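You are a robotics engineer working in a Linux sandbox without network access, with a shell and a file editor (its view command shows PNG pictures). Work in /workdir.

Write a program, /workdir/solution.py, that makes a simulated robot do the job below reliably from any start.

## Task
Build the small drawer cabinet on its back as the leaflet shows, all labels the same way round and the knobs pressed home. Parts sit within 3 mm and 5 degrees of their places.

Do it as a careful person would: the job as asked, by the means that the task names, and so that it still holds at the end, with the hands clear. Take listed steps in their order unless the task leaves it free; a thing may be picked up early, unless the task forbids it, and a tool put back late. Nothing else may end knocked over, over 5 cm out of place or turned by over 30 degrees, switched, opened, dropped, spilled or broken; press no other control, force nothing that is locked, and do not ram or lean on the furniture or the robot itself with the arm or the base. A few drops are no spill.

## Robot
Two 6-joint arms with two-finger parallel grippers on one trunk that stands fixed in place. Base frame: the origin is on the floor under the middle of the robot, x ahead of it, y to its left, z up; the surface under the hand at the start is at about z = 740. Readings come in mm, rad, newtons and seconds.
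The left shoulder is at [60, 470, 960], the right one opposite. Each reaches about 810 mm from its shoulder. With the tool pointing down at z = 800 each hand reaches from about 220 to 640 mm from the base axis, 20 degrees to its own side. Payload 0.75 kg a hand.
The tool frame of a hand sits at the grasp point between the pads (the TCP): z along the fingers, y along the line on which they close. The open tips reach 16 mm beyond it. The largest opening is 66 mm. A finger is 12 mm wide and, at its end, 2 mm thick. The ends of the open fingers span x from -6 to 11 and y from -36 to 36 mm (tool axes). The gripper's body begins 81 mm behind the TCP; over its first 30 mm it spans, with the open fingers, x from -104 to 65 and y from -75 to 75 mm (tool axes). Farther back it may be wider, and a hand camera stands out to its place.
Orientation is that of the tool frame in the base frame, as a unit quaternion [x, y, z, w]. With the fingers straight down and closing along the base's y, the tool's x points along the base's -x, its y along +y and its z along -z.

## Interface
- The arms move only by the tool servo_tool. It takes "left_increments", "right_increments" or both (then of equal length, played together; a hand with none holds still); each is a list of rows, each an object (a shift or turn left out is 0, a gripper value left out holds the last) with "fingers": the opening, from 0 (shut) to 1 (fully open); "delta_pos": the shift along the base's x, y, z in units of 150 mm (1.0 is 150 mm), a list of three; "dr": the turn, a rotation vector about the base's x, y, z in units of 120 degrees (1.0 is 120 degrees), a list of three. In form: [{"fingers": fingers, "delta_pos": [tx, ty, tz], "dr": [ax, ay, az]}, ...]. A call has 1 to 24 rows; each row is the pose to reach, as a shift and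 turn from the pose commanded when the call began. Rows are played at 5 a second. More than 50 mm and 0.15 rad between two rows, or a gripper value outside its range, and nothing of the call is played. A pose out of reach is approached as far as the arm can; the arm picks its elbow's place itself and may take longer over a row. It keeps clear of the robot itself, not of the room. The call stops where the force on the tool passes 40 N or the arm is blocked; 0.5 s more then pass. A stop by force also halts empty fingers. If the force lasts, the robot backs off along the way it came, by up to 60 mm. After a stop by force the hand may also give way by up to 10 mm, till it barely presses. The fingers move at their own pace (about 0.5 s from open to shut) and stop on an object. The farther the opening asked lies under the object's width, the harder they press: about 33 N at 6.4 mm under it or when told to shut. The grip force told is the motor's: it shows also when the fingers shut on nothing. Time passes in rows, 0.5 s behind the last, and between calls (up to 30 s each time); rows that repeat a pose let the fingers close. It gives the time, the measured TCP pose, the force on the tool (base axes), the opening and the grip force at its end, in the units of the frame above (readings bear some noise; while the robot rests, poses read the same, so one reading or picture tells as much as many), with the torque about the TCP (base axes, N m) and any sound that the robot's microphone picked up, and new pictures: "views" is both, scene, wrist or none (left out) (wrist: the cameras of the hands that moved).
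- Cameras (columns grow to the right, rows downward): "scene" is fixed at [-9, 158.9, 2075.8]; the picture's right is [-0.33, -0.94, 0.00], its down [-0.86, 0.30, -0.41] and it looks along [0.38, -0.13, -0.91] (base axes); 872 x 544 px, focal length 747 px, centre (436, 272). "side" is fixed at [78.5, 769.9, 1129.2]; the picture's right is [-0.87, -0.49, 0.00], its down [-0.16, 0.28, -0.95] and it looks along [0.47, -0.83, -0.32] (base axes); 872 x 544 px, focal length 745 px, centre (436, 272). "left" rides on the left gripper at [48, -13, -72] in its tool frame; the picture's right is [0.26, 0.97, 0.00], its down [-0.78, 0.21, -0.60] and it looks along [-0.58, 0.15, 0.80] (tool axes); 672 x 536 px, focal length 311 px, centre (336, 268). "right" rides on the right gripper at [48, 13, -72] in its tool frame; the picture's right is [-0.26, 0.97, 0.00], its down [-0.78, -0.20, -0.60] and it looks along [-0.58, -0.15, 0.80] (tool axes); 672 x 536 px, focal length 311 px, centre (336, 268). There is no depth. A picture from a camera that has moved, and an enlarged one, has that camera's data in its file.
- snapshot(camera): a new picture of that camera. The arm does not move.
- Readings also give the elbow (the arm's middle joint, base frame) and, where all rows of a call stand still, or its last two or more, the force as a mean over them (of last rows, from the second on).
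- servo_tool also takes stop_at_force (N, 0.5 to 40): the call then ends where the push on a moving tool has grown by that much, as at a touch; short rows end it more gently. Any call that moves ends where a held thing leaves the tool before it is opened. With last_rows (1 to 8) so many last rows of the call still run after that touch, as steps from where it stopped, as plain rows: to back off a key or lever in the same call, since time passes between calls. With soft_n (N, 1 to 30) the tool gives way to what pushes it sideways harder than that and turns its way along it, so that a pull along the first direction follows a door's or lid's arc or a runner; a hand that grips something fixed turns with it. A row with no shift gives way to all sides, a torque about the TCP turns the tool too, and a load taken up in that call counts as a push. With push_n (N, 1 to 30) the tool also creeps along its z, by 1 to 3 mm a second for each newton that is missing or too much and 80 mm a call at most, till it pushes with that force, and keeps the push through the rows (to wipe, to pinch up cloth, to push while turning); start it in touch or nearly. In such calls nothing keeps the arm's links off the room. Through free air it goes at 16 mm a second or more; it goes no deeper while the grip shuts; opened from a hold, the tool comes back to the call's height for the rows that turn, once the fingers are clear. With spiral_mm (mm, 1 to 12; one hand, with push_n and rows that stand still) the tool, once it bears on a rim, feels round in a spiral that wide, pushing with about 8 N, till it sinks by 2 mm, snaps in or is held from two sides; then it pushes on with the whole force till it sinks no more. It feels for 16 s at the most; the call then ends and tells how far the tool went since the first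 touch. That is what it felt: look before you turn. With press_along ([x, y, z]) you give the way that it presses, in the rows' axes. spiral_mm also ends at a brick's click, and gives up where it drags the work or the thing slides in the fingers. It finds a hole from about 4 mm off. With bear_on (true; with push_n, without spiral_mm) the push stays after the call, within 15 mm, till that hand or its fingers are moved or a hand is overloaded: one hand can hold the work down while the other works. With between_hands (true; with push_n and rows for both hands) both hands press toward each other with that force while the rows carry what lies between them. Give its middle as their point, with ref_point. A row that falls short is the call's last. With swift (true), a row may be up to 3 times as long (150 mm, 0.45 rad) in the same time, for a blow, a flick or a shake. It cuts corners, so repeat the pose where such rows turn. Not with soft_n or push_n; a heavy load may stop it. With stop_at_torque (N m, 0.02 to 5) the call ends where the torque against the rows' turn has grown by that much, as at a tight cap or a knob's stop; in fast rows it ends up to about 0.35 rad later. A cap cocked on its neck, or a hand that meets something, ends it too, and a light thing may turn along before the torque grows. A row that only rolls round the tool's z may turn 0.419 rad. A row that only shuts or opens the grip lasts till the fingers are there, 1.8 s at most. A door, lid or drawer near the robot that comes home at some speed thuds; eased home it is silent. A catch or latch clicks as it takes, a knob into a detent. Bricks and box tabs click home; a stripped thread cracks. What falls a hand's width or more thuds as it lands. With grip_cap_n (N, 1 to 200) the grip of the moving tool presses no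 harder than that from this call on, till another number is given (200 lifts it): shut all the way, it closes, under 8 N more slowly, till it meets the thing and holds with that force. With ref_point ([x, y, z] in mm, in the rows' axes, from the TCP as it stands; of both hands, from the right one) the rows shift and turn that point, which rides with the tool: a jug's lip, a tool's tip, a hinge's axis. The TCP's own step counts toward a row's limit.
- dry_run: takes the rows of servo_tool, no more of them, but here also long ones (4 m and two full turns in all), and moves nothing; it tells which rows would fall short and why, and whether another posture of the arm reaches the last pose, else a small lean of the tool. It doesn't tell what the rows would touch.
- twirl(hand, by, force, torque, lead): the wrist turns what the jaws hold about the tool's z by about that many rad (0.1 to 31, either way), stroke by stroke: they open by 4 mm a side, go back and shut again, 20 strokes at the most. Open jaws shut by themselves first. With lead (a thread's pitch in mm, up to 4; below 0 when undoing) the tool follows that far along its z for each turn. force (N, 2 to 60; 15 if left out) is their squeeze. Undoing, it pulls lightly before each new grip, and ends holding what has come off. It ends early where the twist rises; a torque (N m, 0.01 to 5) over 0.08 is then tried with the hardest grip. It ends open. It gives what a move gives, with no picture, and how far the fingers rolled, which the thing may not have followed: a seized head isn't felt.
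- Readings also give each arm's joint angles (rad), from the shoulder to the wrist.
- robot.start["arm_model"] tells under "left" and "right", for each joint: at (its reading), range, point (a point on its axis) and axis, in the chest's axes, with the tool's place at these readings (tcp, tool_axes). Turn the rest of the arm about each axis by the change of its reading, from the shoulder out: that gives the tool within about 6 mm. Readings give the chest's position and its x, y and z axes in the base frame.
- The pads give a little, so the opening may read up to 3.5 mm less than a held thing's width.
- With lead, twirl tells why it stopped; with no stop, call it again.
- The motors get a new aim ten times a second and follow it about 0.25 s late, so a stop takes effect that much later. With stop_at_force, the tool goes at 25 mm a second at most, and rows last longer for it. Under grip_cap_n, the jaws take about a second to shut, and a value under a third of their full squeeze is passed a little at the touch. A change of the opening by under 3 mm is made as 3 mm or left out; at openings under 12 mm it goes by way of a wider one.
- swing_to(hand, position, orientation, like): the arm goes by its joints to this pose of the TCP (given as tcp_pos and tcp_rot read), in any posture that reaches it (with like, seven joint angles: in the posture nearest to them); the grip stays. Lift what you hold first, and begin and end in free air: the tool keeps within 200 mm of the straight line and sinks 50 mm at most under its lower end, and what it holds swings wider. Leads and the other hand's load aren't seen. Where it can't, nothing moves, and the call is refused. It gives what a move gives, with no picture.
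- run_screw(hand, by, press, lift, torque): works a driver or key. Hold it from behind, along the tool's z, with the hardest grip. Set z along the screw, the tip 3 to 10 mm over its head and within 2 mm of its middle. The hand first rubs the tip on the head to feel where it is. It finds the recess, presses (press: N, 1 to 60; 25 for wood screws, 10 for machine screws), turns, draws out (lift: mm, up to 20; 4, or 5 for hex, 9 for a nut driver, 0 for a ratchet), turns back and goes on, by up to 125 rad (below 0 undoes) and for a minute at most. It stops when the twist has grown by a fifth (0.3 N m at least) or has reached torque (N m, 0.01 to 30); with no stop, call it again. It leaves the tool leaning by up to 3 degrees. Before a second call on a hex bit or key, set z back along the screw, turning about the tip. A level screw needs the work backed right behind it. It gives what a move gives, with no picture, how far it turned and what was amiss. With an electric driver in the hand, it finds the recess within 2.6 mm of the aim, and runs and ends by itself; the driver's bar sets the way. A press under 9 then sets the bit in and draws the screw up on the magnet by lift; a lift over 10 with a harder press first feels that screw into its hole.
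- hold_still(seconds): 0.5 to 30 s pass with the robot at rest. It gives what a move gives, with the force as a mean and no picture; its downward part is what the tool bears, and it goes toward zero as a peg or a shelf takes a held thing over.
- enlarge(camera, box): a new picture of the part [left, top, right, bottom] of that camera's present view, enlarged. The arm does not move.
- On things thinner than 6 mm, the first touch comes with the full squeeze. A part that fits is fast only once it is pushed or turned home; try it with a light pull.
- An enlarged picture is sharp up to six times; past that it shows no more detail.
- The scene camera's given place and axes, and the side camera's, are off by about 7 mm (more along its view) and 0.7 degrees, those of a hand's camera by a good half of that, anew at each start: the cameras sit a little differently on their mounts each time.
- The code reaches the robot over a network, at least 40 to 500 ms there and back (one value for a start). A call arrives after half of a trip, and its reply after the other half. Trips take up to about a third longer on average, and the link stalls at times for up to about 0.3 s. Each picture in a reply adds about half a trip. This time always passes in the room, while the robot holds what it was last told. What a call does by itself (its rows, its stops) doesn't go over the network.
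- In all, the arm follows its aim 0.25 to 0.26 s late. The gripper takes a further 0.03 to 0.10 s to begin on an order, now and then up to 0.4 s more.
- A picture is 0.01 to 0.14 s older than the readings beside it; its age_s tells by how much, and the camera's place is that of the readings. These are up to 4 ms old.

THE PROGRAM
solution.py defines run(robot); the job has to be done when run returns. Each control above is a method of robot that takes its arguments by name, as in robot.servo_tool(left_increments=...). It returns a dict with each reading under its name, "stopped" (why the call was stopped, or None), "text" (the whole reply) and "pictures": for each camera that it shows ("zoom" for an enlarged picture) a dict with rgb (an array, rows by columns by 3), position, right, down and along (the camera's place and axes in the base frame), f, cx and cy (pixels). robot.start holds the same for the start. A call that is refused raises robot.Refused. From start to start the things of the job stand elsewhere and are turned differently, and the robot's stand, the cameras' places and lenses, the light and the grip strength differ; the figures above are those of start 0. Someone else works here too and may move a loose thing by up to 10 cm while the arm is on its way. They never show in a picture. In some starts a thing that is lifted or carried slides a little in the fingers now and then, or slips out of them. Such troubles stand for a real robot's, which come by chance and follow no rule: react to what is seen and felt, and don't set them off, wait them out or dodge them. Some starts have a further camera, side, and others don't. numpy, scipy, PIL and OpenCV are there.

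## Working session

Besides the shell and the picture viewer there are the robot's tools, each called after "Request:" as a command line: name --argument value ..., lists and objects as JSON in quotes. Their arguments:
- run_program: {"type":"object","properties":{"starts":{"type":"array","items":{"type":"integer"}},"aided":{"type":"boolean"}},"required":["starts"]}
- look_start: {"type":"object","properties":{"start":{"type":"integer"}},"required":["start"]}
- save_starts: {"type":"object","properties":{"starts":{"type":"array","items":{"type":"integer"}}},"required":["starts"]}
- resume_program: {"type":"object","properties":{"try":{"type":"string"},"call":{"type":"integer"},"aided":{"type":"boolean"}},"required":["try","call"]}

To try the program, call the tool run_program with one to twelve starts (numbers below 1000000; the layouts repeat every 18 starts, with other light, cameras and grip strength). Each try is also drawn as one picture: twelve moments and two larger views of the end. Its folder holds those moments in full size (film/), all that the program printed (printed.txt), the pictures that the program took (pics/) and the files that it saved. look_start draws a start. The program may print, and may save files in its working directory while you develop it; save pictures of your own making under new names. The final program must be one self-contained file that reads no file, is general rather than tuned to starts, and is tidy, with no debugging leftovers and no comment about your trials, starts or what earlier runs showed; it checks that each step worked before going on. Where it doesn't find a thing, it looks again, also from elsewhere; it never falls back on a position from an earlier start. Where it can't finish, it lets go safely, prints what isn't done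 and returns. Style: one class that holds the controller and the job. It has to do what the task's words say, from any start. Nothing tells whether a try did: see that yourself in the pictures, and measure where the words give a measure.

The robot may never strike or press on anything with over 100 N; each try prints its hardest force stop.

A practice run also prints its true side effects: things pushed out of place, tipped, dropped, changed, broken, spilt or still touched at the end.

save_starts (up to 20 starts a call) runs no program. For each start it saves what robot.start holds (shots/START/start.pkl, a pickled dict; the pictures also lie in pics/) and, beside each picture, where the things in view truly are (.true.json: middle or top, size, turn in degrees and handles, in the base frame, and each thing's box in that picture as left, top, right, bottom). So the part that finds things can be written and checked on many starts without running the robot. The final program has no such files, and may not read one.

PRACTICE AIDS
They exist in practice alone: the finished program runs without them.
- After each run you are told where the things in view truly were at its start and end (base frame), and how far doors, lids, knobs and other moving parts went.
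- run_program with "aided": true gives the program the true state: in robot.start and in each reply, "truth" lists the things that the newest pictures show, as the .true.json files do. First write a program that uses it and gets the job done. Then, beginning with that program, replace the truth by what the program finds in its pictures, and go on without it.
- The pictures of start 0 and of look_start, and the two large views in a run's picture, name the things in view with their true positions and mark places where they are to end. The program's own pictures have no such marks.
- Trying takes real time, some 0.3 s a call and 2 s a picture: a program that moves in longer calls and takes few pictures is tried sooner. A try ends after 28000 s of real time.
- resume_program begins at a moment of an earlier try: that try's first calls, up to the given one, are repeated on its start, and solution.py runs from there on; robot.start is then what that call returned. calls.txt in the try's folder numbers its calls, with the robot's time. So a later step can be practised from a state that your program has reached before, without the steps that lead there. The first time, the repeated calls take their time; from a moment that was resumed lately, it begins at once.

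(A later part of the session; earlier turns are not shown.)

```bash
cd /workdir && cat p/f_hand.py
```

```text
    # ------------------------------------------------------------------------ taking hold

    def access(self, arm, thing, grips, poses=None, gone=(), more=NO_BOXES):
        """For each grip, the arm's ease and the hand's room in taking the thing up, where it is or at these poses."""
        tools = grips.takes
        starts = (self.world(thing) if poses is None else poses[:, None]) @ tools
        back, others = shift(z=-APPROACH), np.concatenate([self.obstacles(skip=[thing, *gone]), more])
        qs = self.angles(arm, np.array([starts, starts @ back, shift(z=0 if thing is self.board else 40) @ starts]))
        ease, hand = self.ease_along(arm, np.moveaxis(qs, 0, -2)), self.hand_boxes(grips.opening)
        own = np.minimum(gap(tools[:, None] @ (PALM if thing is self.board else hand), thing.shape.solid),
                         gap((tools @ back)[:, None] @ self.hand_boxes(FULL_OPENING), thing.shape.hull) - 2)
        room = np.where(ease > 0, own, 0)
        for boxes_of in (lambda some: self.arm_boxes(arm, qs[0][some], grips.opening),
                         lambda some: (starts[some] @ shift(z=-25))[:, None] @ hand,
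                         lambda some: grown(self.arm_boxes(arm, qs[1][some], FULL_OPENING), 2)):
            some = room > 1.5
            if some.any():
                room[some] = np.minimum(room[some], gap(boxes_of(some), others, 8.0))
        return np.where(room > 1.5, ease, -1), room

    def plan_grip(self, arm, thing, grips, ways, costs=0.0):
        """The best grip for taking the thing through one of these lists of poses, or None."""
        ease, room = np.ones((2, 1)) if thing is arm.held else self.access(arm, thing, grips)
        usable, others = np.nonzero(ease > 0)[0], self.obstacles(skip=[thing])
        if not len(usable) or not len(ways):
            return None

        def postures(ways, grip_poses):
            tools = ways @ grip_poses
            return self.angles(arm, np.concatenate([tools, tools[..., -1:, :, :] @ shift(z=-RETREAT)], -3))
        ways = np.asarray(ways)
        ease = np.minimum(ease[usable], np.transpose([self.ease_along(arm, postures(ways, T)) for T in grips.holds[usable]]))
        merit = (np.where(ease > 0, 2 * np.minimum(ease, 0.6) + 0.3 * ease, -np.inf) - np.reshape(costs, (-1, 1))
                 + 0.1 * room[usable] - grips.cost[usable])
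        best = Record(merit=-np.inf)
        for batch in np.array_split(np.argsort(-merit, None), merit.size // 40 + 1)[:150]:
            w, g = np.unravel_index(batch, merit.shape)
            if merit[w[0], g[0]] <= best.merit:
                break
            qs = postures(ways[w], grips.holds[usable[g], None])
            hands = np.concatenate([self.arm_boxes(arm, qs[:, :-1], grips.width), self.arm_boxes(arm, qs[:, -2:], grips.opening)], 1)
            room = gap(hands.reshape(len(w), -1, 4, 4), others, 8.0)
            values = np.where(room > 1.5, merit[w, g] + 0.1 * (room - 8), -np.inf)
            k = values.argmax()
            if values[k] > best.merit:
                best = Record(**vars(grips), arm=arm, thing=thing, hold=grips.holds[usable[g[k]]],
                              take=grips.takes[usable[g[k]]], way=w[k], merit=values[k], ease=ease[w[k], g[k]])
        return best if best.merit > -np.inf else None

    @staticmethod
    def as_held(arm):
        """The one grip that the hand has on its load."""
        T = inv(arm.held.local)[None]
        return Record(holds=T, takes=T, cost=np.zeros(1), width=arm.grip.width, opening=arm.grip.opening)

    @staticmethod
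    def best_of(plans):
        return max((plan for plan in plans if plan), key=lambda plan: plan.merit, default=None)

    def refit(self, view, thing):
        """Corrects a loose thing's pose from a near view. Tells whether it is there."""
        before = thing.local
        if thing.shape is KNOB:
            thing.local, thing.match = self.fit_knob([view], [self.paleness(view, thing)], before)
        else:
            for rounds, mm in (NEAR, 3), (WIDE, 6):
                thing.local = before
                self.fit([view], [thing], [(thing, freedom(mm, mm / 300, 2, 0.005))], rounds)
                if thing.match >= 0.75:
                    break
        if thing.match < 0.6:
            thing.local = before
        return thing.match >= 0.6

    def take(self, grip):
        arm, thing = grip.arm, grip.thing
        arm.fingers = FULL_OPENING
        self.travel(arm, self.angles(arm, self.world(thing) @ grip.take @ shift(z=-APPROACH)))
        if not self.refit(self.shoot(arm), thing):
            raise Setback(f"the {thing.name} is not where it was")
        T = self.world(thing) @ grip.take
        near = T @ shift(z=-grip.near)
        self.glide(arm, near, fingers=grip.opening)
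        self.settle(arm, near, tolerance=grip.tolerance)
        self.glide(arm, shift(z=-grip.sink) @ T, stride=4, free=False)
        if norm(at(arm.tool.local) - at(T)) > 4 + grip.sink:
            raise Setback(f"the fingers do not get round the {thing.name}")
        miss = twist(untwist(inv(arm.tool.local) @ T) * (1, 0, 1, 0, 1, 0))
        arm.grip = grip
        self.set_fingers(arm, 0)
        if not self.grips_it(arm):
            raise Setback(f"the fingers missed the {thing.name}")
        arm.held, thing.parent, thing.local = thing, arm.tool, miss @ inv(grip.hold)

    @staticmethod
    def grips_it(arm):
        return max(arm.grip.width - 4.5, 1.5) < arm.opening < arm.grip.width + 3

    def carry(self, arm, *poses, **options):
        """Moves the held thing along straight lines through these poses."""
        return self.glide(arm, *(T @ inv(arm.held.local) for T in poses), **options)

    def displace(self, arm, vector, **options):
        """Shifts the tool by this much, or as far as the arm reaches."""
        poses = pose(place=np.linspace(0, vector, 9)) @ arm.tool.local
        ease = self.ease(arm, self.angles(arm, poses))
        reached = np.cumprod(ease > min(ease[0] - 0.02, -0.1)).sum()
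        self.glide(arm, poses[reached - 1], **options)

    def lift(self, arm, height, **options):
        self.displace(arm, height * Z, **options)

    def draw_back(self, arm, **options):
        self.displace(arm, -RETREAT * arm.tool.local[:3, 2], **options)

    def let_go(self, arm, parent=None):
        self.attach(arm.held, parent)
        arm.held = None
        self.set_fingers(arm, arm.grip.opening - 1)
        self.draw_back(arm)

    def bring(self, arm, T):
        """Carries the held thing through free air to this pose, arriving from above."""
        goals = self.angles(arm, shift(z=np.array([15, 8, 0])) @ T @ inv(arm.held.local))
        self.travel(arm, next((q for q in goals if self.ease(arm, q) > 0), goals[-1]))
        self.carry(arm, T, stride=3)

    # ------------------------------------------------------------------------ measuring at the cabinet

    def cabinet(self):
        return [t for t in self.things if self.rides_on(t, self.board) and t.shape is not KNOB]

    def find_cabinet(self, view):
        """Corrects the board's pose from a view, as that hand's camera has it."""
        before = self.board.local
        for rounds, mm in (NEAR, 3), (WIDE, 10):
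            self.board.local = before
            self.fit([view], self.cabinet(), [(self.board, freedom(mm, mm / 300, 1, 0.002))], rounds)
            if sum(t.shown * (t.match - 0.6) for t in self.cabinet()) >= 0:
                return
        self.board.local = before
        raise Setback("the cabinet is not where it was")

    def views_of(self, arm, points, count, **options):
        """Views of these points from directions that differ, each placed against the cabinet, and their close-ups."""
        centre, views, close_ups = points.mean(0), [], []

        def cost(qs, cameras):
            ways = (at(cameras) - centre) / norm(at(cameras) - centre)[:, None]
            alike = [ways @ (at(v.local) - centre) / norm(at(v.local) - centre) for v in views]
            return 0.2 * abs(qs - arm.q).sum(1) + 6 * np.max(alike + [np.full(len(qs), 0.6)], 0)
        for _ in range(count):
            view = self.look(arm, points, azimuths=range(0, 360, 20), cost=cost, **options)
            if view:
                views.append(view)
                close_ups.append(self.shoot(arm, points))
                self.attach(close_ups[-1], view)
                self.fit([view], self.cabinet(), [(view, freedom(3, 0.008))])
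        return views, close_ups

    def fit_held(self, views, thing):
        """Corrects the held thing's pose in the fingers, where it may have slid."""
        before, trials = thing.local, []
        for rounds, free in (NEAR, freedom(2, 0.012)), (WIDE, np.array([6, 1, 6, 0.015, 0.08, 0.015])):
            thing.local = before
            self.fit(views, [thing], [(thing, free)], rounds)
            trials.append((thing.match, thing.local))
            if thing.match > 0.85:
                break
        thing.match, thing.local = max(trials, key=lambda trial: trial[0])

    def watch(self, arm, place, way):
        """Measures the held part against the cabinet, and tells the frame that its way counts from."""
        thing, view = arm.held, self.shoot(arm)
        self.find_cabinet(view)
        if thing.shape is KNOB:
            return self.watch_knob(arm, view, self.named(place.drawer))
        if thing.shape.kind == "drawer":
            self.fit_held([view], thing)
        else:
            self.watch_panel(arm, view, self.board.local @ way.home @ shift(z=9 if thing.shape is SIDE else 89))
        return self.board.local

    def watch_panel(self, arm, view, target):
        """A hand's own camera sees a thin part edge on, so the other hand's camera helps."""
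        thing = arm.held
        rim = np.array([(x, y, 0) for x in np.linspace(-1, 1, 7) for y in (-1, 1)]) * (thing.shape.size / 2 + 1.5)
        points = np.concatenate([apply(self.world(thing), np.concatenate([rim, rim + Z * 40])), apply(target, rim)])
        views, close_ups = self.views_of(self.other(arm), points, 2, elevations=(20, 30, 40, 50),
                                         distances=(200, 240, 290), share=0.4)
        self.fit_held(views or [view], thing)
        self.fit(views + close_ups, [thing] + self.cabinet(),
                 [(thing, freedom(2, 0.008))] + [(v, freedom(1, 0.003)) for v in views], FINE)

    def watch_knob(self, arm, view, drawer):
        """Close-ups from both hands' cameras, each placed against the drawer's label and hole, tell where the peg is."""
        knob, front = arm.held, self.node(np.eye(4), drawer, shape=FRONT)
        own = self.shoot(arm, np.vstack([apply(self.world(front), FRONT.points), corners(KNOB, self.world(knob))]))
        self.fit([view, own], [drawer, front], [(drawer, freedom(1.5, 0.005, 1.5, 0.003))], WIDE)
        points = np.vstack([apply(self.world(knob), CUBE * (7, 7, 4) + 4 * Z), apply(self.world(front), FRONT.points[::12] + Z)])
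        _, close_ups = self.views_of(self.other(arm), points, 2, elevations=(25, 35, 45), distances=(150, 190, 240), share=0.6)
        for close_up in close_ups:
            self.fit([close_up], [drawer, front], [(close_up, freedom(1.5, 0.004))], WIDE)
        before, trials = knob.local, []
        for roll in 0, 15, -15, 30, -30, 45, -45:
            knob.local = before @ shift(z=19) @ turn(Y, roll) @ shift(z=-19)
            self.fit([own] + close_ups, [knob], [(knob, freedom(2.5, 0.05))], WIDE)
            trials.append((knob.match * knob.shown, knob.local))
            if knob.match > 0.75:
                break
        knob.local = max(trials, key=lambda trial: trial[0])[1]
        self.fit([own] + close_ups, [knob, front], [(node, freedom(1, 0.003)) for node in [drawer] + close_ups]
                 + [(knob, freedom(1, 0.02))])
        return self.world(drawer) @ inv(drawer.home)

    def misplacement(self, views, thing):
        """Measures a part in the cabinet, and tells how far its corners are from its place."""
        thing.local = thing.home
        self.fit(views, [thing], [(thing, np.array([1.5, 1, 3, 0.004, 0.02, 0.006]))])
        if thing.match < 0.5:
            return np.inf
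        return norm(corners(thing.shape, thing.local) - corners(thing.shape, thing.home))[1::2].max()

    def inspect(self, arm, thing):
        """Tells whether a part that was let go sits in its place. In doubt it looks from two more sides."""
        arm.fingers = FULL_OPENING
        self.lift(arm, 40)
        view = self.shoot(arm)
        self.fit([view], [t for t in self.cabinet() if t is not thing], [(view, freedom(3, 0.008))])
        if self.misplacement([view], thing) > 2.5:
            thing.local = thing.home
            top = corners(thing.shape, self.world(thing), (1, 1, 1.05))[1::2]
            views, close_ups = self.views_of(arm, top, 2, elevations=(35, 45, 55), distances=(200, 250), share=0.7)
            if self.misplacement(views + close_ups, thing) > 3.5:
                return False
        thing.local = thing.home
        return True

    # ------------------------------------------------------------------------ fitting parts in

    def lower_onto(self, arm, T):
        """Comes down the last bit through free air, exactly over this pose."""
        T = shift(z=-6) @ T
        self.carry(arm, T, stride=3)
        self.settle(arm, T @ inv(arm.held.local), height=3)

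    def lead_in(self, arm, place, way, board):
        """Leads the held part in, corner first. Tells whether it went down all the way."""
        thing, poses, corner = arm.held, board @ way.poses, way.corner
        forces = place.steps[:, 5:] * (*np.sign(corner[:2]), -1) @ (board @ way.home)[:3, :3].T
        aims = self.loaded(arm, poses @ inv(thing.local), apply(poses, corner)[:, 0], forces)
        self.lower_onto(arm, poses[0])
        for T, aim, leeway in zip(poses[1:], aims[1:], place.leeway[1:]):
            self.glide(arm, aim, stride=4 if norm(at(T) - at(self.world(thing))) > 30 else 2, free=False)
            if (apply(self.world(thing), corner) - apply(T, corner))[0, 2] > leeway:
                return False
        miss = at(self.world(thing)) - at(poses[-1])
        return miss[2] < 4.5 and (thing.shape is not KNOB or norm(miss[:2]) < 7)

    def latch_in(self, arm, way, board):
        """Swings the held panel into its housings and lowers it. Tells whether it went down all the way."""
        poses = board @ way.poses
        self.lower_onto(arm, poses[0])
        for stage, stride in (poses[1:2], 3), (poses[2:5], 2), (poses[5:-1], 0.5), (poses[-1:], 4):
            self.carry(arm, *stage, stride=stride, free=False)
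            if (at(self.world(arm.held)) - at(stage[-1]))[2] > 5:
                return False
        return True

    def insert(self, arm, place, chosen_way):
        """Puts the held part into its place. Each try is measured anew, and takes a way that suits the grip as it is."""
        thing, self.snapped = arm.held, False
        costs = place.costs + 0.7 * (np.arange(len(place.ways)) != chosen_way)
        for attempt in range(6):
            ways = self.board.local @ np.array([way.poses for way in place.ways])
            plan = self.plan_grip(arm, thing, self.as_held(arm), ways, costs)
            chosen_way = plan.way if plan else chosen_way
            way, costs[chosen_way] = place.ways[chosen_way], costs[chosen_way] + 0.3
            self.bring(arm, ways[chosen_way, 0])
            measured = self.watch(arm, place, way)
            if thing.match < 0.5 or self.ease_along(arm, self.angles(arm, measured @ way.poses @ inv(thing.local))) < -0.12:
                continue
            board = measured @ shift(*self.random.normal(size=2) * 0.4 * max(attempt - 1, 0))
            self.lift(arm, 8, stride=3)
            if self.latch_in(arm, way, board) if "panel" in thing.name else self.lead_in(arm, place, way, board):
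                break
            self.lift(arm, (at(board @ way.poses[0]) - at(self.world(thing)))[2], stride=4, free=False)
        else:
            raise Setback(f"the {thing.name} does not go in")
        self.let_go(arm, self.board)
        thing.local = thing.home = inv(self.board.local) @ measured @ way.home
        if not (self.press_home if thing.shape is KNOB else self.inspect)(arm, thing):
            self.attach(thing, None)
            raise Setback(f"the {thing.name} does not sit in its place")

    def push(self, arm, point, force, T):
        """With the tool at this pose, presses down on the point with this force."""
        self.glide(arm, self.loaded(arm, T, point, -force * Z), stride=2 if force < 3 else 3, free=False)

    def poise(self, arm, point):
        """Brings the shut fingertips over the point, posed so that pressing bends the wrist least. Tells that pose."""
        way, lean, roll = grid(range(0, 360, 30), (0, 5, 10, 15, 22, 30, 40), range(0, 360, 20))
        tools = flat(*point, way) @ turn(Y, lean) @ turn(Z, roll) @ turn(X, 180) @ shift(-2.5, 0, -TIP)
        qs = self.angles(arm, shift(z=np.array([[3], [25]])) @ tools)
        bend = abs(self.angles(arm, self.loaded(arm, tools, point, -5 * Z)) - self.angles(arm, tools)).sum(1)
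        ease = self.ease_along(arm, np.moveaxis(qs, 0, -2))
        costs = np.where(ease > 0, lean / 50 + 5 * bend + 0.05 * abs(qs[0] - arm.q).sum(1) - 2 * np.minimum(ease, 0.3), np.inf)
        T, arm.fingers = tools[costs.argmin()], 0
        self.travel(arm, qs[1, costs.argmin()])
        self.glide(arm, shift(z=9) @ T, stride=3)
        self.settle(arm, shift(z=9) @ T, TIP * Z[None], height=2.5)
        return T

    def press_home(self, arm, knob):
        """Presses ever harder on the knob's head until it snaps in. Tells whether it sits in its hole."""
        for _ in range(3):
            point = apply(self.world(knob), 24 * Z)[0]
            T = self.poise(arm, point)
            try:
                for force in 2, 8, 13, 18, 22, 26, 30, 34:
                    self.push(arm, point, force, T)
                    if self.snapped or norm(at(T) - at(arm.tool.local)) > 7:
                        break
            except Setback as setback:
                print(f"In pressing a knob, {setback}.")
            self.glide(arm, shift(z=12) @ arm.tool.local, stride=5, free=False)
            self.lift(arm, 30)
            if self.snapped or not self.inspect(arm, knob):
                return self.snapped
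        print("A knob sits in its hole, but was not heard to snap in.")
        return True
```

```bash
cd /workdir && cat p/g_job.py p/z_run.py
```

```text
    # ------------------------------------------------------------------------ the survey

    def survey(self):
        """Finds everything on the table. What was not looked at stays out of bounds."""
        rack_views, views = [], []
        for y in 230, 160, 300, 230:
            self.look_round(self.left, [(470, y)] * 3, rack_views, (100, 150, 90))
            if self.find_rack(rack_views[-4:]):
                break
        else:
            raise Setback("the rack of panels is not to be found")
        self.look_round(self.right, TRAY_SIDE, views)
        for spots in [(600, -150), (600, -50), (600, 50)], [(680, -100), (680, 0), (680, 100)], []:
            leaflet = self.find_leaflet(self.album + rack_views + views)
            if leaflet.match > 0.7 and leaflet.shown > 300:
                self.add_thing("leaflet", LEAFLET, leaflet.local)
                self.unexplored = self.unexplored[:1]
                break
            self.look_round(self.right, spots, views)
        self.find_drawers(views)
        tray = self.find_tray(self.album + views)
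        if tray.match < 0.6:
            raise Setback("the tray is not to be found")
        self.tray = self.add_thing("tray", TRAY, tray.local)
        self.table_edge = self.find_table_edge(self.album + views)
        self.find_knobs(views)
        self.unexplored, self.album = boxes((at(self.rack.local)[0] + 130, 1000, 200, 900, TABLE, TABLE + 125)), []

    def loose(self, *kinds):
        return [t for t in self.things if t.shape.kind in kinds and t.parent is None]

    def forget(self, things):
        self.things = [t for t in self.things if not any(t is gone for gone in things)]

    def find_drawers(self, views):
        """Finds the drawers that are not in the cabinet, adding views where these leave doubt."""
        self.forget(self.loose("drawer"))
        for colour, shape, _, _ in sorted(DRAWERS, key=lambda row: ("blue", "red", "green", "yellow", "wide").index(row[0])):
            if self.named(colour + " drawer"):
                continue
            for spots in (), WHOLE_TABLE[:3], WHOLE_TABLE[3:], None:
                trial = self.find_drawer(shape, colour, views, LOOSE_AREA)
                if trial and trial.match > 0.75 and trial.score > 150 and trial.lead > 30:
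                    self.add_thing(colour + " drawer", shape, trial.local)
                    break
                if spots is None:
                    print(f"The {colour} drawer is not to be found.")
                    break
                self.look_round(self.right, ([apply(trial.local, 44 * Z)[0, :2]] * 2 if trial else []) + list(spots), views)

    def find_knobs(self, views):
        """Finds the knobs that are not in the cabinet. One that seems to lie about gets a look from near."""
        self.forget(self.loose("knob"))
        for T in self.find_standing_knobs(views):
            self.add_thing("knob", KNOB, T)
        missing = len(HOLES) - sum(t.shape is KNOB for t in self.things)
        for T in self.find_lying_knobs(views, LOOSE_AREA)[:missing + 3] if missing > 0 else []:
            around = apply(T, 18 * Z) + (CUBE + Z) * (16, 16, 3)
            near, _ = self.views_of(self.right, around, 3, elevations=(50, 65, 80), distances=(170, 210, 260))
            T, likeness = self.fit_knob_tilt(near, T)
            if likeness > 0.66:
                self.add_thing("knob", KNOB, T)
                missing -= 1
                if not missing:
                    break

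    def survey_loose(self):
        """Looks anew for the drawers and knobs, which may have been moved."""
        kept, self.unexplored = self.unexplored, boxes((180, 1000, -900, 900, TABLE, TABLE + 125))
        try:
            views = self.look_round(self.right, TRAY_SIDE, [])
            self.find_drawers(views)
            self.find_knobs(views)
        finally:
            self.unexplored = kept

    # ------------------------------------------------------------------------ making room

    def free_spots(self, thing, rests, reserved):
        """Poses in which the thing can rest on the table or on the tray, clear of everything else."""
        x, y, angle = grid(np.arange(self.table_edge + 25, 660, 20), np.arange(-555, 0, 15), range(0, 360, 30))
        poses = (flat(x, y, self.floor(np.c_[x, y, 0 * x]), angle)[:, None] @ rests).reshape(-1, 4, 4)
        hulls = poses @ thing.shape.hull
        rims, bearing = apply(grown(hulls, 8), CUBE), apply(grown(hulls, 12), CUBE * 0.6)
        level = (self.floor(bearing.reshape(-1, 3)).reshape(-1, 8) > TABLE).all(1)
        level |= gap(hulls[:, None], self.tray.local @ TRAY.hull) > 15
        others = np.concatenate([ROBOT_BODY, WALL, self.obstacles(skip=[thing, self.tray])[len(self.room):], reserved])
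        room = gap(hulls[:, None], others)
        usable = level & (room > (22 if np.ptp(rims[0, :, 2]) > 80 else 10)) & (rims[..., 0].min(1) > self.table_edge + 5)
        return poses[usable], (norm(at(poses)[:, :2] - (430, -300)) / 400 - room / 60)[usable]

    def set_down(self, arm, T):
        self.bring(arm, shift(z=10) @ T)
        self.carry(arm, shift(z=-0.5) @ T, stride=2, free=False)
        self.let_go(arm)

    def resting_ways(self, thing):
        """Ways for a drawer or knob to rest, best first, each with the grips that take it on from there."""
        if thing.shape is KNOB:
            return [(KNOB_LYING, LYING_KNOB_GRIPS)]
        place = next(cell for cell in CELLS if cell.name == thing.name)
        tools = self.site @ np.array([way.poses for way in place.ways])[:, None] @ place.grips.holds[:, None]
        fitting = self.ease_along(self.right, self.angles(self.right, tools)).max(0) > 0.25
        front, wall, *_ = drawer_carrying_grips(thing.shape)
        on_side = shift(z=23.5) @ turn(X, 90) @ shift(z=-44)
        on_end = shift(z=thing.shape.size[0] / 2) @ turn(Y, np.array([90, -90])) @ shift(z=-44)
        slanted = [chosen(grips, abs(grips.holds[:, 2, 2] + 0.7) < 0.1) for grips in (wall, front)]
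        return [(np.eye(4), chosen(place.grips, fitting & (place.grips.cost < 0.25))), (on_side, slanted[0]),
                (on_end, slanted[1]), (on_side, chosen(wall, wall.cost < 0.15))]

    def plan_laying(self, thing, reserved=NO_BOXES):
        """A grip for moving a drawer or knob to a free spot from which it can be taken on to its place, or None."""
        families = knob_carrying_grips(thing.local) if thing.shape is KNOB else drawer_carrying_grips(thing.shape)
        options = [(arm, grips) for arm in self.arms for grips in families if self.access(arm, thing, grips)[0].max() > 0]
        for rests, next_grips in self.resting_ways(thing) if options else []:
            spots, costs = self.free_spots(thing, rests, reserved)
            if not len(spots) or not len(next_grips.holds):
                continue
            ease, room = np.concatenate([self.access(self.right, thing, next_grips, some, self.loose("drawer"), self.site @ CABINET)
                                         for some in np.array_split(spots, len(spots) // 300 + 1)], 1)
            prospect = np.where(ease > 0.15, 2 * np.minimum(ease, 0.6) + 0.1 * room - next_grips.cost, -np.inf).max(1)
            good = prospect > -np.inf
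            spots, costs = spots[good], (costs - prospect + 0.3 * self.random.random(len(costs)))[good]
            # A knob that was propped up is let go as it was, and drops flat.
            propped = inv(KNOB_LYING) @ knob_resting(min(tilt(thing.local), 120)) if thing.shape is KNOB else np.eye(4)
            ways = shift(z=np.array([25, 0])) @ spots[:, None] @ propped
            plan = self.best_of(self.plan_grip(arm, thing, grips, ways, costs) for arm, grips in options)
            if plan:
                plan.spot, plan.release = spots[plan.way], ways[plan.way, 1]
                return plan
        return None

    def lay_anew(self, plan):
        self.take(plan)
        self.lift(plan.arm, 40)
        if plan.thing.shape is not KNOB:
            self.fit_held([self.shoot(plan.arm)], plan.thing)
        self.set_down(plan.arm, plan.release)
        plan.thing.local = plan.spot

    def fixtures(self):
        return np.concatenate([ROBOT_BODY] + [t.local @ t.shape.hull for t in self.loose("rack", "tray", "leaflet")])

    def drag_way(self, site):
        """Poses along which the board slides to the site without meeting anything fixed, or None."""
        start = self.board.local @ turn(Z, 180 * (site[:3, 0] @ self.board.local[:3, 0] < 0))
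        needed = min(gap(start @ BOARD.hull[None], self.fixtures())[0] - 1, 8)
        for attempt in range(300):
            via = between(start, site, self.random.uniform(0.2, 0.8))
            via = via @ flat(*self.random.normal(size=2) * min(attempt, 60), 0, self.random.normal() * min(attempt / 3, 25))
            way = np.concatenate([between(start, via, np.arange(6) / 6), between(via, site, np.arange(7) / 6)])
            if gap(way[:, None] @ BOARD.hull, self.fixtures()).min() >= needed and at(way)[:, 0].min() > self.table_edge + 55:
                return way @ inv(start) @ self.board.local
        return None

    def choose_site(self):
        """Where on the table the left arm reaches all of the carcass best, and the right arm all the cells."""
        x, y, angle = grid(range(310, 460, 12), range(-130, 80, 12), range(0, 360, 10))
        sites = np.concatenate([self.board.local @ turn(Z, np.array([0, 180])), flat(x, y, TABLE, angle)])
        overhang = self.table_edge - corners(BOARD, sites)[..., 0].min(1)
        usable = (gap(sites[:, None] @ BOARD.hull, self.fixtures()) > 14) & (overhang < 45) & (at(sites)[:, 0] > self.table_edge + 65)
        sites, merits = sites[usable], []
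        for arm, places in (self.left, CARCASS), (self.right, CELLS):
            for place in places:
                some, start = place.grips.few, 1
                if arm is self.left:
                    gone = self.loose("side") if place.shape is not SIDE else ()
                    start = np.max([self.access(arm, t, place.grips, gone=gone)[0][some] for t in self.candidates(place)], 0)
                tools = np.array([way.poses[[0, 5, -2]] for way in place.ways])[:, None] @ place.grips.holds[some, None]
                ease = np.minimum(start, [self.ease_along(arm, self.angles(arm, site @ tools)) for site in sites])
                merits.append((2 * np.minimum(ease, 0.6) + 3 * np.minimum(ease, 0.1) - place.grips.cost[some]).max((1, 2)))
        turned = abs(wrap(heading(sites[:, :3, 0]) - heading(self.board.local[:3, 0]), 180))
        merit = (np.min(merits, 0) + np.mean(merits, 0) - turned / 300 - np.maximum(overhang[usable], 0) / 150
                 + 0.15 * sites[:, 0, 1])
        return next((site for site in sites[np.argsort(-merit)[:40]] if self.drag_way(site) is not None), self.board.local)

    def locate_board(self):
        points = apply(self.board.local @ shift(z=1 if len(self.cabinet()) == 1 else 90), BOARD.points[::8])
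        for arm in self.right, self.left, self.right:
            view = self.look(arm, points, elevations=(60, 75, 88), distances=(260, 320), share=0.6,
                             cost=lambda qs, cameras: 0.3 * abs(qs - arm.q).sum(1) + self.random.random(len(qs)))
            last = flat(*at(self.board.local)[:2], TABLE, heading(self.board.local[:3, 0]))
            for T in [last] + self.search_board(view) if view else []:
                self.board.local = T @ turn(Z, 180 * (T[:3, 0] @ last[:3, 0] < 0))
                try:
                    return self.find_cabinet(view)
                except Setback:
                    self.board.local = last
        raise Setback("the board is not to be found")

    def drag_board(self, way):
        """Pinches the board's rim beside a groove and slides it along the way, or as much of it as one grip allows."""
        for count, grips in product((13, 9, 6, 4), BOARD_GRIPS):
            plan = self.best_of(self.plan_grip(arm, self.board, grips, [way[:count]]) for arm in self.arms)
            if plan:
                break
        else:
            raise Setback("no way to take hold of the board")
        arm = plan.arm
        self.take(plan)
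        height = shift(z=at(self.world(self.board))[2] - TABLE)
        self.carry(arm, *height @ way[1:count], stride=4, free=False)
        for _ in range(2):
            lag = (at(way[count - 1]) - at(self.world(self.board))) * (1, 1, 0)
            self.glide(arm, pose(place=np.clip(lag, -15, 15)) @ self.tool_at(arm, arm.aim), stride=3, free=False)
        self.glide(arm, arm.tool.local, free=False)
        self.let_go(arm)
        arm.fingers = FULL_OPENING
        self.locate_board()

    def place_board(self):
        """Takes one step toward having the board at its site. Tells whether it is there."""
        if self.site is None:
            self.site = self.choose_site()
        if self.site[:3, 0] @ self.board.local[:3, 0] < 0:
            self.board.local = self.board.local @ turn(Z, 180)
        there = norm(corners(BOARD, self.site) - corners(BOARD, self.board.local)).max() < 13
        way = self.board.local[None] if there else self.drag_way(self.site)
        if way is None:
            self.site = None
            raise Setback("no way to slide the board")
        swept = (way[:, None] @ BOARD.hull)[:, 0]
        in_the_way = [t for t in self.loose("drawer", "knob") if not (t.shape is KNOB and tilt(t.local) < 8)
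                      and gap(t.local @ t.shape.hull[None], swept)[0] < (3 if there else 10)]
        plan = next(filter(None, (self.plan_laying(thing, swept) for thing in in_the_way)), None)
        if plan:
            self.lay_anew(plan)
        elif not there:
            self.drag_board(way)
            if in_the_way:
                self.survey_loose()
        return there and not plan

    # ------------------------------------------------------------------------ the job

    def candidates(self, place):
        return [t for t in self.loose(place.shape.kind) if t.name == place.name]

    def plan_mounting(self, place):
        ways = self.board.local @ np.array([way.poses for way in place.ways])
        plans = []
        for thing in self.candidates(place):
            grips = LYING_KNOB_GRIPS if thing.shape is KNOB and tilt(thing.local) > 8 else place.grips
            plans += [self.plan_grip(arm, thing, grips, ways, place.costs) for arm in self.arms]
        plan = self.best_of(plans)
        if plan:
            plan.place = place
        return plan

    def mount_one(self, places):
        """Takes one step toward filling these places. Tells whether all are filled."""
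        places = [place for place in places if not any(place is done for done in self.done)]
        if not places:
            return True
        plan = next((arm.grip for arm in self.arms if arm.held), None)
        if plan is None:
            # A panel with little choice gets the first pick from the rack; a drawer that is easy makes room.
            plans = [plan for plan in map(self.plan_mounting, places[:1] if places[0].shape is KNOB else places) if plan]
            plan = (max if places[0].shape.kind == "drawer" else min)(plans, key=lambda plan: plan.merit, default=None)
            if places[0].shape.kind in ("drawer", "knob") and (plan is None or plan.ease < 0.2 and not self.moves[plan.thing.name]):
                things = [t for place in places for t in self.candidates(place) if t.shape is not KNOB or tilt(t.local) > 8]
                detour = next(filter(None, map(self.plan_laying, sorted(things, key=lambda t: self.moves[t.name]))), None)
                if detour and self.moves[detour.thing.name] < 8:
                    self.moves[detour.thing.name] += 1
                    self.lay_anew(detour)
                    return False
            if plan is None:
                raise Setback(f"no {places[0].name} can be taken up")
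            self.take(plan)
            self.lift(plan.arm, 60)
        self.insert(plan.arm, plan.place, plan.way)
        self.done.append(plan.place)
        return False

    def recover(self):
        """Gets the hands into free air, and looks anew at whatever may have moved."""
        for arm in self.arms:
            if not arm.in_step:
                self.resync(arm)
            if arm.held and not (self.grips_it(arm) and hasattr(arm.grip, "place")):
                self.let_go(arm)
            elif arm.held:
                self.lift(arm, 100, stride=4, free=False)
            elif self.clearance(arm, arm.q[None])[0] < 20:
                self.set_fingers(arm, max(arm.opening, arm.grip.opening if arm.grip else 0))
                self.draw_back(arm, free=False)
            arm.fingers = 0 if arm.held else FULL_OPENING
        if not any(arm.held for arm in self.arms):
            self.locate_board()
            self.survey_loose()

    def persist(self, step, *arguments):
        """Repeats a step until it tells that it is through; after a setback it looks again and goes on."""
        setbacks, troubled = 0, False
        for _ in range(40):
            try:
                if troubled:
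                    self.recover()
                troubled = False
                if step(*arguments):
                    return
            except Setback as setback:
                print(f"Setback: {setback}.")
                setbacks, troubled = setbacks + 1, True
                if setbacks > 5:
                    raise
        raise Setback("the work does not get on")

    def build(self):
        try:
            self.calibrate()
            self.survey()
            self.persist(self.place_board)
            for places in CARCASS[:2], CARCASS[2:4], CARCASS[4:5], CARCASS[5:6], CARCASS[6:], CELLS, HOLES:
                self.persist(self.mount_one, places)
        except Setback as setback:
            print(f"Stopped: {setback}.")
        for arm in self.arms:
            self.park(arm)

def run(robot):
    CabinetBuilder(robot).build()
```

```bash
cd /workdir && cat devkit.py; cat t/sim.py; cat t/simall.sh; cat t/g8.py; cat t/ed.py; cat t/lg.py
```

```text
# ============================================================================ DEV ONLY
import pickle, time, os, traceback, glob
np.set_printoptions(precision=2, suppress=True, linewidth=200)
LOGFILE = None
def note(*a):
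    if LOGFILE:
        with open(LOGFILE, 'a') as f: print(*a, file=f)
    else: print(*a, flush=True)
class Spy:
    def __init__(s, robot, n=0):
        s.r, s.start, s.Refused, s.n, s.log, s.truth, s.clock = robot, robot.start, robot.Refused, n, [], {}, 0
        s.note(robot.start)
    def note(s, r):
        s.clock = r.get('clock', s.clock)
        if r.get('truth'): s.truth = r['truth']
    def __getattr__(s, name):
        def call(**kw):
            try: r = getattr(s.r, name)(**kw)
            except s.Refused as e: note(f'[{s.n}] REFUSED', name, str(e)[:200]); s.log.append(dict(n=s.n, name=name, refused=str(e), pics={})); raise
            s.n += 1; s.note(r)
            s.log.append(dict(n=s.n, name=name, r={k: v for k, v in r.items() if k not in ('pictures', 'arm_model')},
                              pics={c: {k: v for k, v in p.items() if k != 'rgb'} for c, p in r.get('pictures', {}).items()}))
            if r.get('stopped'): note(f'[{s.n}] STOPPED', r['stopped'])
            for line in r['text'].split('\n'):
                if line.strip() and line.split(':')[0] not in r and 'picture' not in line and 'truth' not in line and not r.get('stopped'): note(f'[{s.n}] text:', line[:200])
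            return r
        return call
def strip(v):
    d = dict(vars(v)); d.pop('smooth', None); d['rgb'] = cv2.imencode('.png', d['rgb'])[1]; d['local'] = d['local'] if d['parent'] is None else d['parent'].local @ d['local']; d['parent'] = None; return d
def unstrip(d):
    v = Record(**d); v.rgb = cv2.imdecode(d['rgb'], 1); v.smooth = cv2.GaussianBlur(v.rgb.astype(np.float32), (0, 0), 0.7); return v
def montage(name, ims, nc=2, sc=1.0):
    ims = [cv2.resize(i, None, fx=sc, fy=sc, interpolation=cv2.INTER_AREA) if sc != 1 else i for i in ims]
    h = max(i.shape[0] for i in ims); w = max(i.shape[1] for i in ims); W = np.zeros((h * ((len(ims) + nc - 1) // nc), w * nc, 3), np.uint8)
    for k, i in enumerate(ims): W[(k // nc) * h:(k // nc) * h + i.shape[0], (k % nc) * w:(k % nc) * w + i.shape[1]] = i
    cv2.imwrite(name, W[..., ::-1])
SHAPES = {k: v for k, v in list(globals().items()) if isinstance(v, Record) and hasattr(v, 'hull')}
class Pk(pickle.Pickler):
    def persistent_id(s, o):
        for k, v in SHAPES.items():
            if o is v: return ('shape', k)
        for k, v in enumerate(PLACES):
            if o is v: return ('place', k)
    def reducer_override(s, o):
        return NotImplemented
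class Upk(pickle.Unpickler):
    def persistent_load(s, p): return (SHAPES if p[0] == 'shape' else PLACES)[p[1]]
class Dev(CabinetBuilder):
    def say(s, *a): note(f'[{s.robot.n} t={s.robot.clock:.0f}]', *a)
    def play(s, arm, path, *a, **k):
        q0=arm.q; r=CabinetBuilder.play(s, arm, path, *a, **k)
        if s.robot.log: s.robot.log[-1]['m']=dict(arm=arm.name,sent=arm.sent,read=arm.q-arm.offsets,q0=q0-arm.offsets,slack=arm.slack,aim=arm.aim-arm.offsets,held=bool(arm.held))
        return r
    def checkpoint(s, name, **extra):
        d = {k: v for k, v in vars(s).items() if k != 'robot'}; d['_n'] = s.robot.n; d['_x'] = extra; d['_truth'] = s.robot.truth
        with open(f'ck_{name}.pkl', 'wb') as f: Pk(f).dump(d)
    @classmethod
    def restore(cls, path, robot=None):
        s = cls.__new__(cls); s.__dict__.update(Upk(open(path, 'rb')).load())
        s.robot = Spy(robot, s._n) if robot else Record(n=0, clock=0)
        if not (abs(s.room - WALL).max((1, 2)) < 1).any(): s.room = np.concatenate([s.room, WALL])
        s.moves = getattr(s, "moves", Counter())
        return s
    def draw(s, view, things=None, scale=1, screens=False):
        im = cv2.resize(view.rgb, None, fx=scale, fy=scale, interpolation=cv2.INTER_CUBIC)
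        things = s.things if things is None else things
        solid = np.concatenate([s.world(t, view) @ t.shape.solid for t in list(s.things) + list(things)] + [view.screens])
        for t in things:
            e = s.edge_samples(view, t, solid, 3)
            if e:
                ok = (abs(e.place[:, 3]) < 1.3) & (e.weight[:, 3] > 0)
                for p, o in zip(s.project(view.lens, s.world(view), e.points), ok):
                    cv2.circle(im, tuple(int(((c + .5) * scale - .5) * 16) for c in p), 14, (255, 0, 255) if o else (0, 255, 255), -1, cv2.LINE_AA, 4)
        if screens:
            for box in apply(inv(s.world(view)) @ view.screens, CUBE):
                if box[:, 2].min() > 3:
                    p = box @ view.lens.T; cv2.polylines(im, [cv2.convexHull((p[:, :2] / p[:, 2:] * scale).astype(np.int32))], True, (255, 128, 0), 1)
        return im
D6 = np.array([1, 1, 1, 57.3, 57.3, 57.3])
def six(A, B): return (untwist(inv(A) @ B) * D6).round(1)
class Full(Dev):
    """The job with a log line for each step and a checkpoint before each."""
    HOOK = None
    def ck(s, name):
        if not s.HOOK: s.checkpoint(f'{s.robot.n:04d}'); s.say('CK', name)
    def calibrate(s):
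        if not s.sightings: Dev.calibrate(s); s.say('calibrated', len(s.sightings), [a.tips_sighting is not None for a in s.arms], at(s.board.local).round(), heading(s.board.local[:3, 0]).round()); s.ck('cal')
    def survey(s):
        if not s.tray: Dev.survey(s); s.tell()
    def survey_loose(s): Dev.survey_loose(s); s.tell()
    def tell(s): s.say('loose:', *[f"{t.name[:3]}({t.local[0,3]:.0f},{t.local[1,3]:.0f},{t.local[2,2]:.1f})" for t in s.loose('drawer', 'knob')])
    def place_board(s):
        if s.done: return True
        s.ck('board'); r = Dev.place_board(s); s.say('board', r, at(s.board.local).round(), heading(s.board.local[:3, 0]).round(), 'site', at(s.site).round(), heading(s.site[:3, 0]).round()); return r
    def mount_one(s, places):
        if not all(any(p is q for q in s.done) for p in places) and not any(a.held for a in s.arms): s.ck(f'{len(s.done)} done')
        return Dev.mount_one(s, places)
    def take(s, g):
        T = s.world(g.thing); s.say('take', g.thing.name, g.arm.name, f'merit {g.merit:.1f} lean {np.degrees(np.arccos(np.clip(-(T @ g.take)[2, 2], -1, 1))):.0f}', at(T).round(), 'for', at(g.place.ways[g.way].home).round() if hasattr(g, 'place') else '-')
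        try: Dev.take(s, g)
        finally: s.say('  taken: open', g.arm.opening, 'moved', six(T, s.world(g.thing)))
    def refit(s, view, t):
        T = t.local; r = Dev.refit(s, view, t); s.say('  refit', t.shape.kind, r, round(t.match, 2), six(T, t.local)); return r
    def fit_knob_tilt(s, views, T):
        r = Dev.fit_knob_tilt(s, views, T); s.say('  knob?', at(T).round(), len(views), 'views', at(r[0]).round(), 'tilt', tilt(r[0]).round(), round(r[1], 2)); return r
    def set_down(s, arm, T): s.say('set down', at(T).round(), T[:3, 2]); Dev.set_down(s, arm, T)
    def watch(s, arm, *a):
        b, t = s.board.local, arm.held.local; r = Dev.watch(s, arm, *a)
        s.say('  watch: board', six(b, s.board.local), 'held', six(t, arm.held.local), round(arm.held.match, 2), arm.held.shown); return r
    def lead_in(s, arm, place, way, board):
        r = Dev.lead_in(s, arm, place, way, board); s.say('  lead_in', r, six(board @ way.home, s.world(arm.held))); return r
    def latch_in(s, arm, way, board):
        r = Dev.latch_in(s, arm, way, board); s.say('  latch_in', r, six(board @ way.home, s.world(arm.held))); return r
    def misplacement(s, views, t):
        r = Dev.misplacement(s, views, t); s.say('  misplaced', round(r, 1), round(t.match, 2), t.shown, six(t.home, t.local)); return r
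    def press_home(s, arm, point):
        r = Dev.press_home(s, arm, point); s.say('  press', s.snapped); return r
    def recover(s): s.ck('RECOVER'); Dev.recover(s)
PLACES = CARCASS + CELLS + HOLES
class Replay:
    """Plays the replies of an earlier try back."""
    class Refused(Exception): pass
    def __init__(s, folder, n):
        log = pickle.load(open(folder + '/log.pkl', 'rb')); files = sorted(glob.glob(folder + '/pics/*.png'), key=lambda f: int(os.path.basename(f).split('_')[0]))
        for e in log[::-1]:
            for c in list(e['pics'])[::-1]: e['pics'][c]['file'] = files.pop()
        s.log, s.start = [e for e in log if e['n'] > n or e['n'] == n and 'refused' in e], {}
    def __getattr__(s, name):
        def call(**kw):
            if not s.log: raise EOFError
            e = s.log.pop(0); assert e['name'] == name, (e['n'], e['name'], name)
            if 'refused' in e: raise s.Refused(e['refused'])
            return dict(e['r'], pictures={c: dict(p, rgb=cv2.imread(p['file'])[..., ::-1].copy()) for c, p in e['pics'].items()})
        return call
def replay(folder, n, cls=None):
    d = (cls or Full).restore(f'{folder}/ck_{n:04d}.pkl', Replay(folder, n)); d.HOOK = True; return d
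def views_from(folder, d, a, b, name=None):
    """The views of calls a..b of a try, with d's calibration."""
    out, last, keep = [], None, d.robot
    for e in Replay(folder, 0).log:
        if 'refused' in e: continue
        if 'left_tcp_pos' in e['r']: last = e['r']
        for c, p in e['pics'].items():
            if a <= e['n'] <= b:
                d.read(last); pic = dict(p, rgb=cv2.imread(p['file'])[..., ::-1].copy())
                arm = min(d.arms, key=lambda x: norm(at(x.tool.local) - p['position']))
                d.robot = Record(snapshot=lambda camera: dict(pictures={camera: pic})); v = d.shoot(arm); v.n = e['n']
                if name in (None, arm.name): out.append(v)
    d.robot = keep
    return out
def run(robot):
    global LOGFILE
    LOGFILE = 'log.txt'
    d = Full.restore(RESUME, robot) if RESUME else Full(Spy(robot))
    try: experiment(d)
    except Exception: traceback.print_exc(limit=-3); d.say('FAILED'); d.checkpoint('fail')
    print('done', len(d.done), 'of 17; calls', d.robot.n, 'cpu', round(time.process_time()))
    pickle.dump(d.robot.log, open('log.pkl', 'wb'))
RESUME = None
import sys; sys.path.insert(0,'/workdir')
from tr import *
def tb(d):
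    d.persist(d.place_board)
    for places in CARCASS[:2], CARCASS[2:4], CARCASS[4:5], CARCASS[5:6], CARCASS[6:], CELLS, HOLES:
        try:
            while not d.mount_one(places): pass
        except Setback: traceback.print_exc(limit=-4); d.checkpoint('simfail'); return
class Sim(Dev):
    def play(s,arm,path,fingers=None,**k):
        arm.q=arm.aim=path[-1]; arm.sent=s.order(arm,arm.q); arm.tool.local=s.tool_at(arm,arm.q); arm.in_step=True
        if fingers is not None: arm.fingers=fingers
        arm.opening=arm.fingers if arm.fingers>0 else arm.grip.width
    def resync(s,arm): arm.in_step=True
    def shoot(s,*a): return Record(local=np.eye(4),parent=None)
    def refit(s,*a): return True
    def fit(s,*a,**k): pass
    def find_cabinet(s,*a): pass
    def fit_held(s,v,t): t.match=1
    def misplacement(s,v,t): t.local=t.home; return 0
    def locate_board(s): s.board.local=flat(*at(s.board.local)[:2],TABLE,heading(s.board.local[:3,0]))
    def survey_loose(s): pass
    def push(s,arm,p,f,T): s.glide(arm,T); s.snapped=True
    def watch_knob(s,arm,view,drawer): arm.held.match=1; return s.board.local
    def loaded(s,arm,poses,*a): return poses
    def views_of(s,arm,points,count,**o):
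        v,c=Dev.views_of(s,arm,points,count,**o)
        if len(v)<2: print(f'<{len(v)} views>',end=' ')
        return v,c
    def take(s,g):
        lean=np.degrees(np.arccos(np.clip(-(s.world(g.thing)@g.take)[2,2],-1,1)))
        print(f"{g.thing.name[:6].strip()}{'' if hasattr(g,'place') else '*'}:{g.arm.name[0]}{g.merit:.1f}/{lean:.0f}",end=' '); Dev.take(s,g)
    def set_down(s,arm,T): print(f'->({T[0,3]:.0f},{T[1,3]:.0f})',end=' '); Dev.set_down(s,arm,T)
for n in (map(int,sys.argv[1:]) if len(sys.argv)>1 else STARTS):
    d=Sim.__new__(Sim); d.__dict__.update(Upk(open(f'/workdir/t/site{n}.pkl','rb')).load()); d.robot=Record(n=0,clock=0,truth=None); t0=time.time()
    d.room=np.concatenate([d.room,WALL]); d.moves=Counter(); d.site=d.choose_site()
    for a in d.arms: a.grip=None
    for k in d.loose('knob'):
        for c,az in ((374.3,-160.6),119),((299.4,-237),-172),((298.6,-303.6),-178):
            if tilt(k.local)>8 and norm(at(k.local)[:2]-c)<16 and n in (2,5,15): T=flat(0,0,TABLE,az)@knob_resting(120); k.local=shift(*(c-apply(T,12*Z)[0,:2]))@T
    print(n,at(d.site)[:2].round(),round(heading(d.site[:3,0])),f'{time.time()-t0:.0f}s',end=' ')
    Sim.calibrate=Sim.survey=lambda s:None
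    d.build() if not os.environ.get("TB") else tb(d); print(f'{time.time()-t0:.0f}s',flush=True)
import resource; print('MB',resource.getrusage(resource.RUSAGE_SELF).ru_maxrss//1024)
cd /workdir; ./mk.sh x/full.py
timeout 1500 python t/sim.py 0 1 2 4 5 6 7 8 > t/simA.txt 2>&1 & timeout 1500 python t/sim.py 9 10 11 12 13 14 15 16 17 > t/simB.txt 2>&1; wait; cat t/simA.txt t/simB.txt | uniq | cut -c1-700
import sys; sys.path.insert(0,'/workdir')
from lib import *
def why(d,arm,k,G,poses=None):
    T=d.world(k); qs=d.angles(arm,T@G.takes); e0=d.ease(arm,qs); e1=d.ease(arm,d.angles(arm,T@G.takes@shift(z=-APPROACH))); e2=d.ease(arm,d.angles(arm,shift(z=40)@T@G.takes))
    e=np.minimum(e0,np.minimum(e1,e2)); ok=e>0
    print(arm.name,'reach',ok.sum(),'of',len(ok),e.max().round(2),'access',(d.access(arm,k,G)[0]>0).sum())
    if ok.any():
      for o in d.things:
        g=gap(d.arm_boxes(arm,qs[ok],G.opening),d.world(o)@o.shape.hull)
        if o is not k and g.min()<1.5: print('     ',o.name,(g<1.5).sum(),g.max().round(1))
if __name__=='__main__':
  d=Dev.restore('t/w8/ck_simfail.pkl'); k,=d.loose('knob'); print(k.local.round(2), d.named('leaflet').local.round(2))
  for G in knob_carrying_grips(k.local):
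    for arm in d.arms: why(d,arm,k,G)
  d=Dev.restore('t/w10/ck_simfail.pkl'); k,=d.loose('side'); print(k.local.round(2),[(t.name,at(t.local).round()) for t in d.things if t.shape.kind not in('knob','drawer')],d.table_edge); place=[p for p in CARCASS[:2] if p is not d.done[0]][0]
  for arm in d.arms:
    why(d,arm,k,place.grips); ways=d.board.local@np.array([w.poses for w in place.ways])
    e=d.ease_along(arm,d.angles(arm,ways[:,None]@place.grips.holds[:,None])); print(at(ways[0,-1]).round(),(e>0).sum(1),np.minimum(e,d.access(arm,k,place.grips)[0]).max(1))
def sub(p,*pairs):
    p='/workdir/'+p; s=open(p).read()
    for a,b in zip(pairs[::2],pairs[1::2]):
        assert a in s,(p,a); s=s.replace(a,b)
    open(p,'w').write(s)
def cut(p,start,end,new):
    p='/workdir/'+p; s=open(p).read(); i=s.index(start); j=s.index(end,i) if end else len(s)
    open(p,'w').write(s[:i]+new+s[j:])
import sys,pickle,numpy as np
np.set_printoptions(precision=1,suppress=True,linewidth=200)
run,a,b=sys.argv[1],int(sys.argv[2]),int(sys.argv[3]); last={}
for e in pickle.load(open(f'/workdir/runs/{run}/log.pkl','rb')):
    r=e.get('r',{}); ch=[]
    for k,t in enumerate(r.get('truth') or []):
        c=np.array(t['centre']); L=last.setdefault(t['name'],[])
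        if not any(np.linalg.norm(c-o)<2 for o in L): L.append(c); ch.append(f"{t['name'][:9]}{c.round()}/{t.get('turn',t.get('turn_deg',''))}")
    if a<=e['n']<=b:
        m=e.get('m'); s=''
        if m: n=m['arm']; s=f"{n[0]} {np.array(r[n+'_tcp_pos'])} F{np.array(r[n+'_contact_force']).round()} o{r[n+'_opening']} lag{((m['sent']-m['read'])*1000).round()}"
        print(e['n'],e['name'][:5],round(r.get('clock',0)),s,*ch)
```

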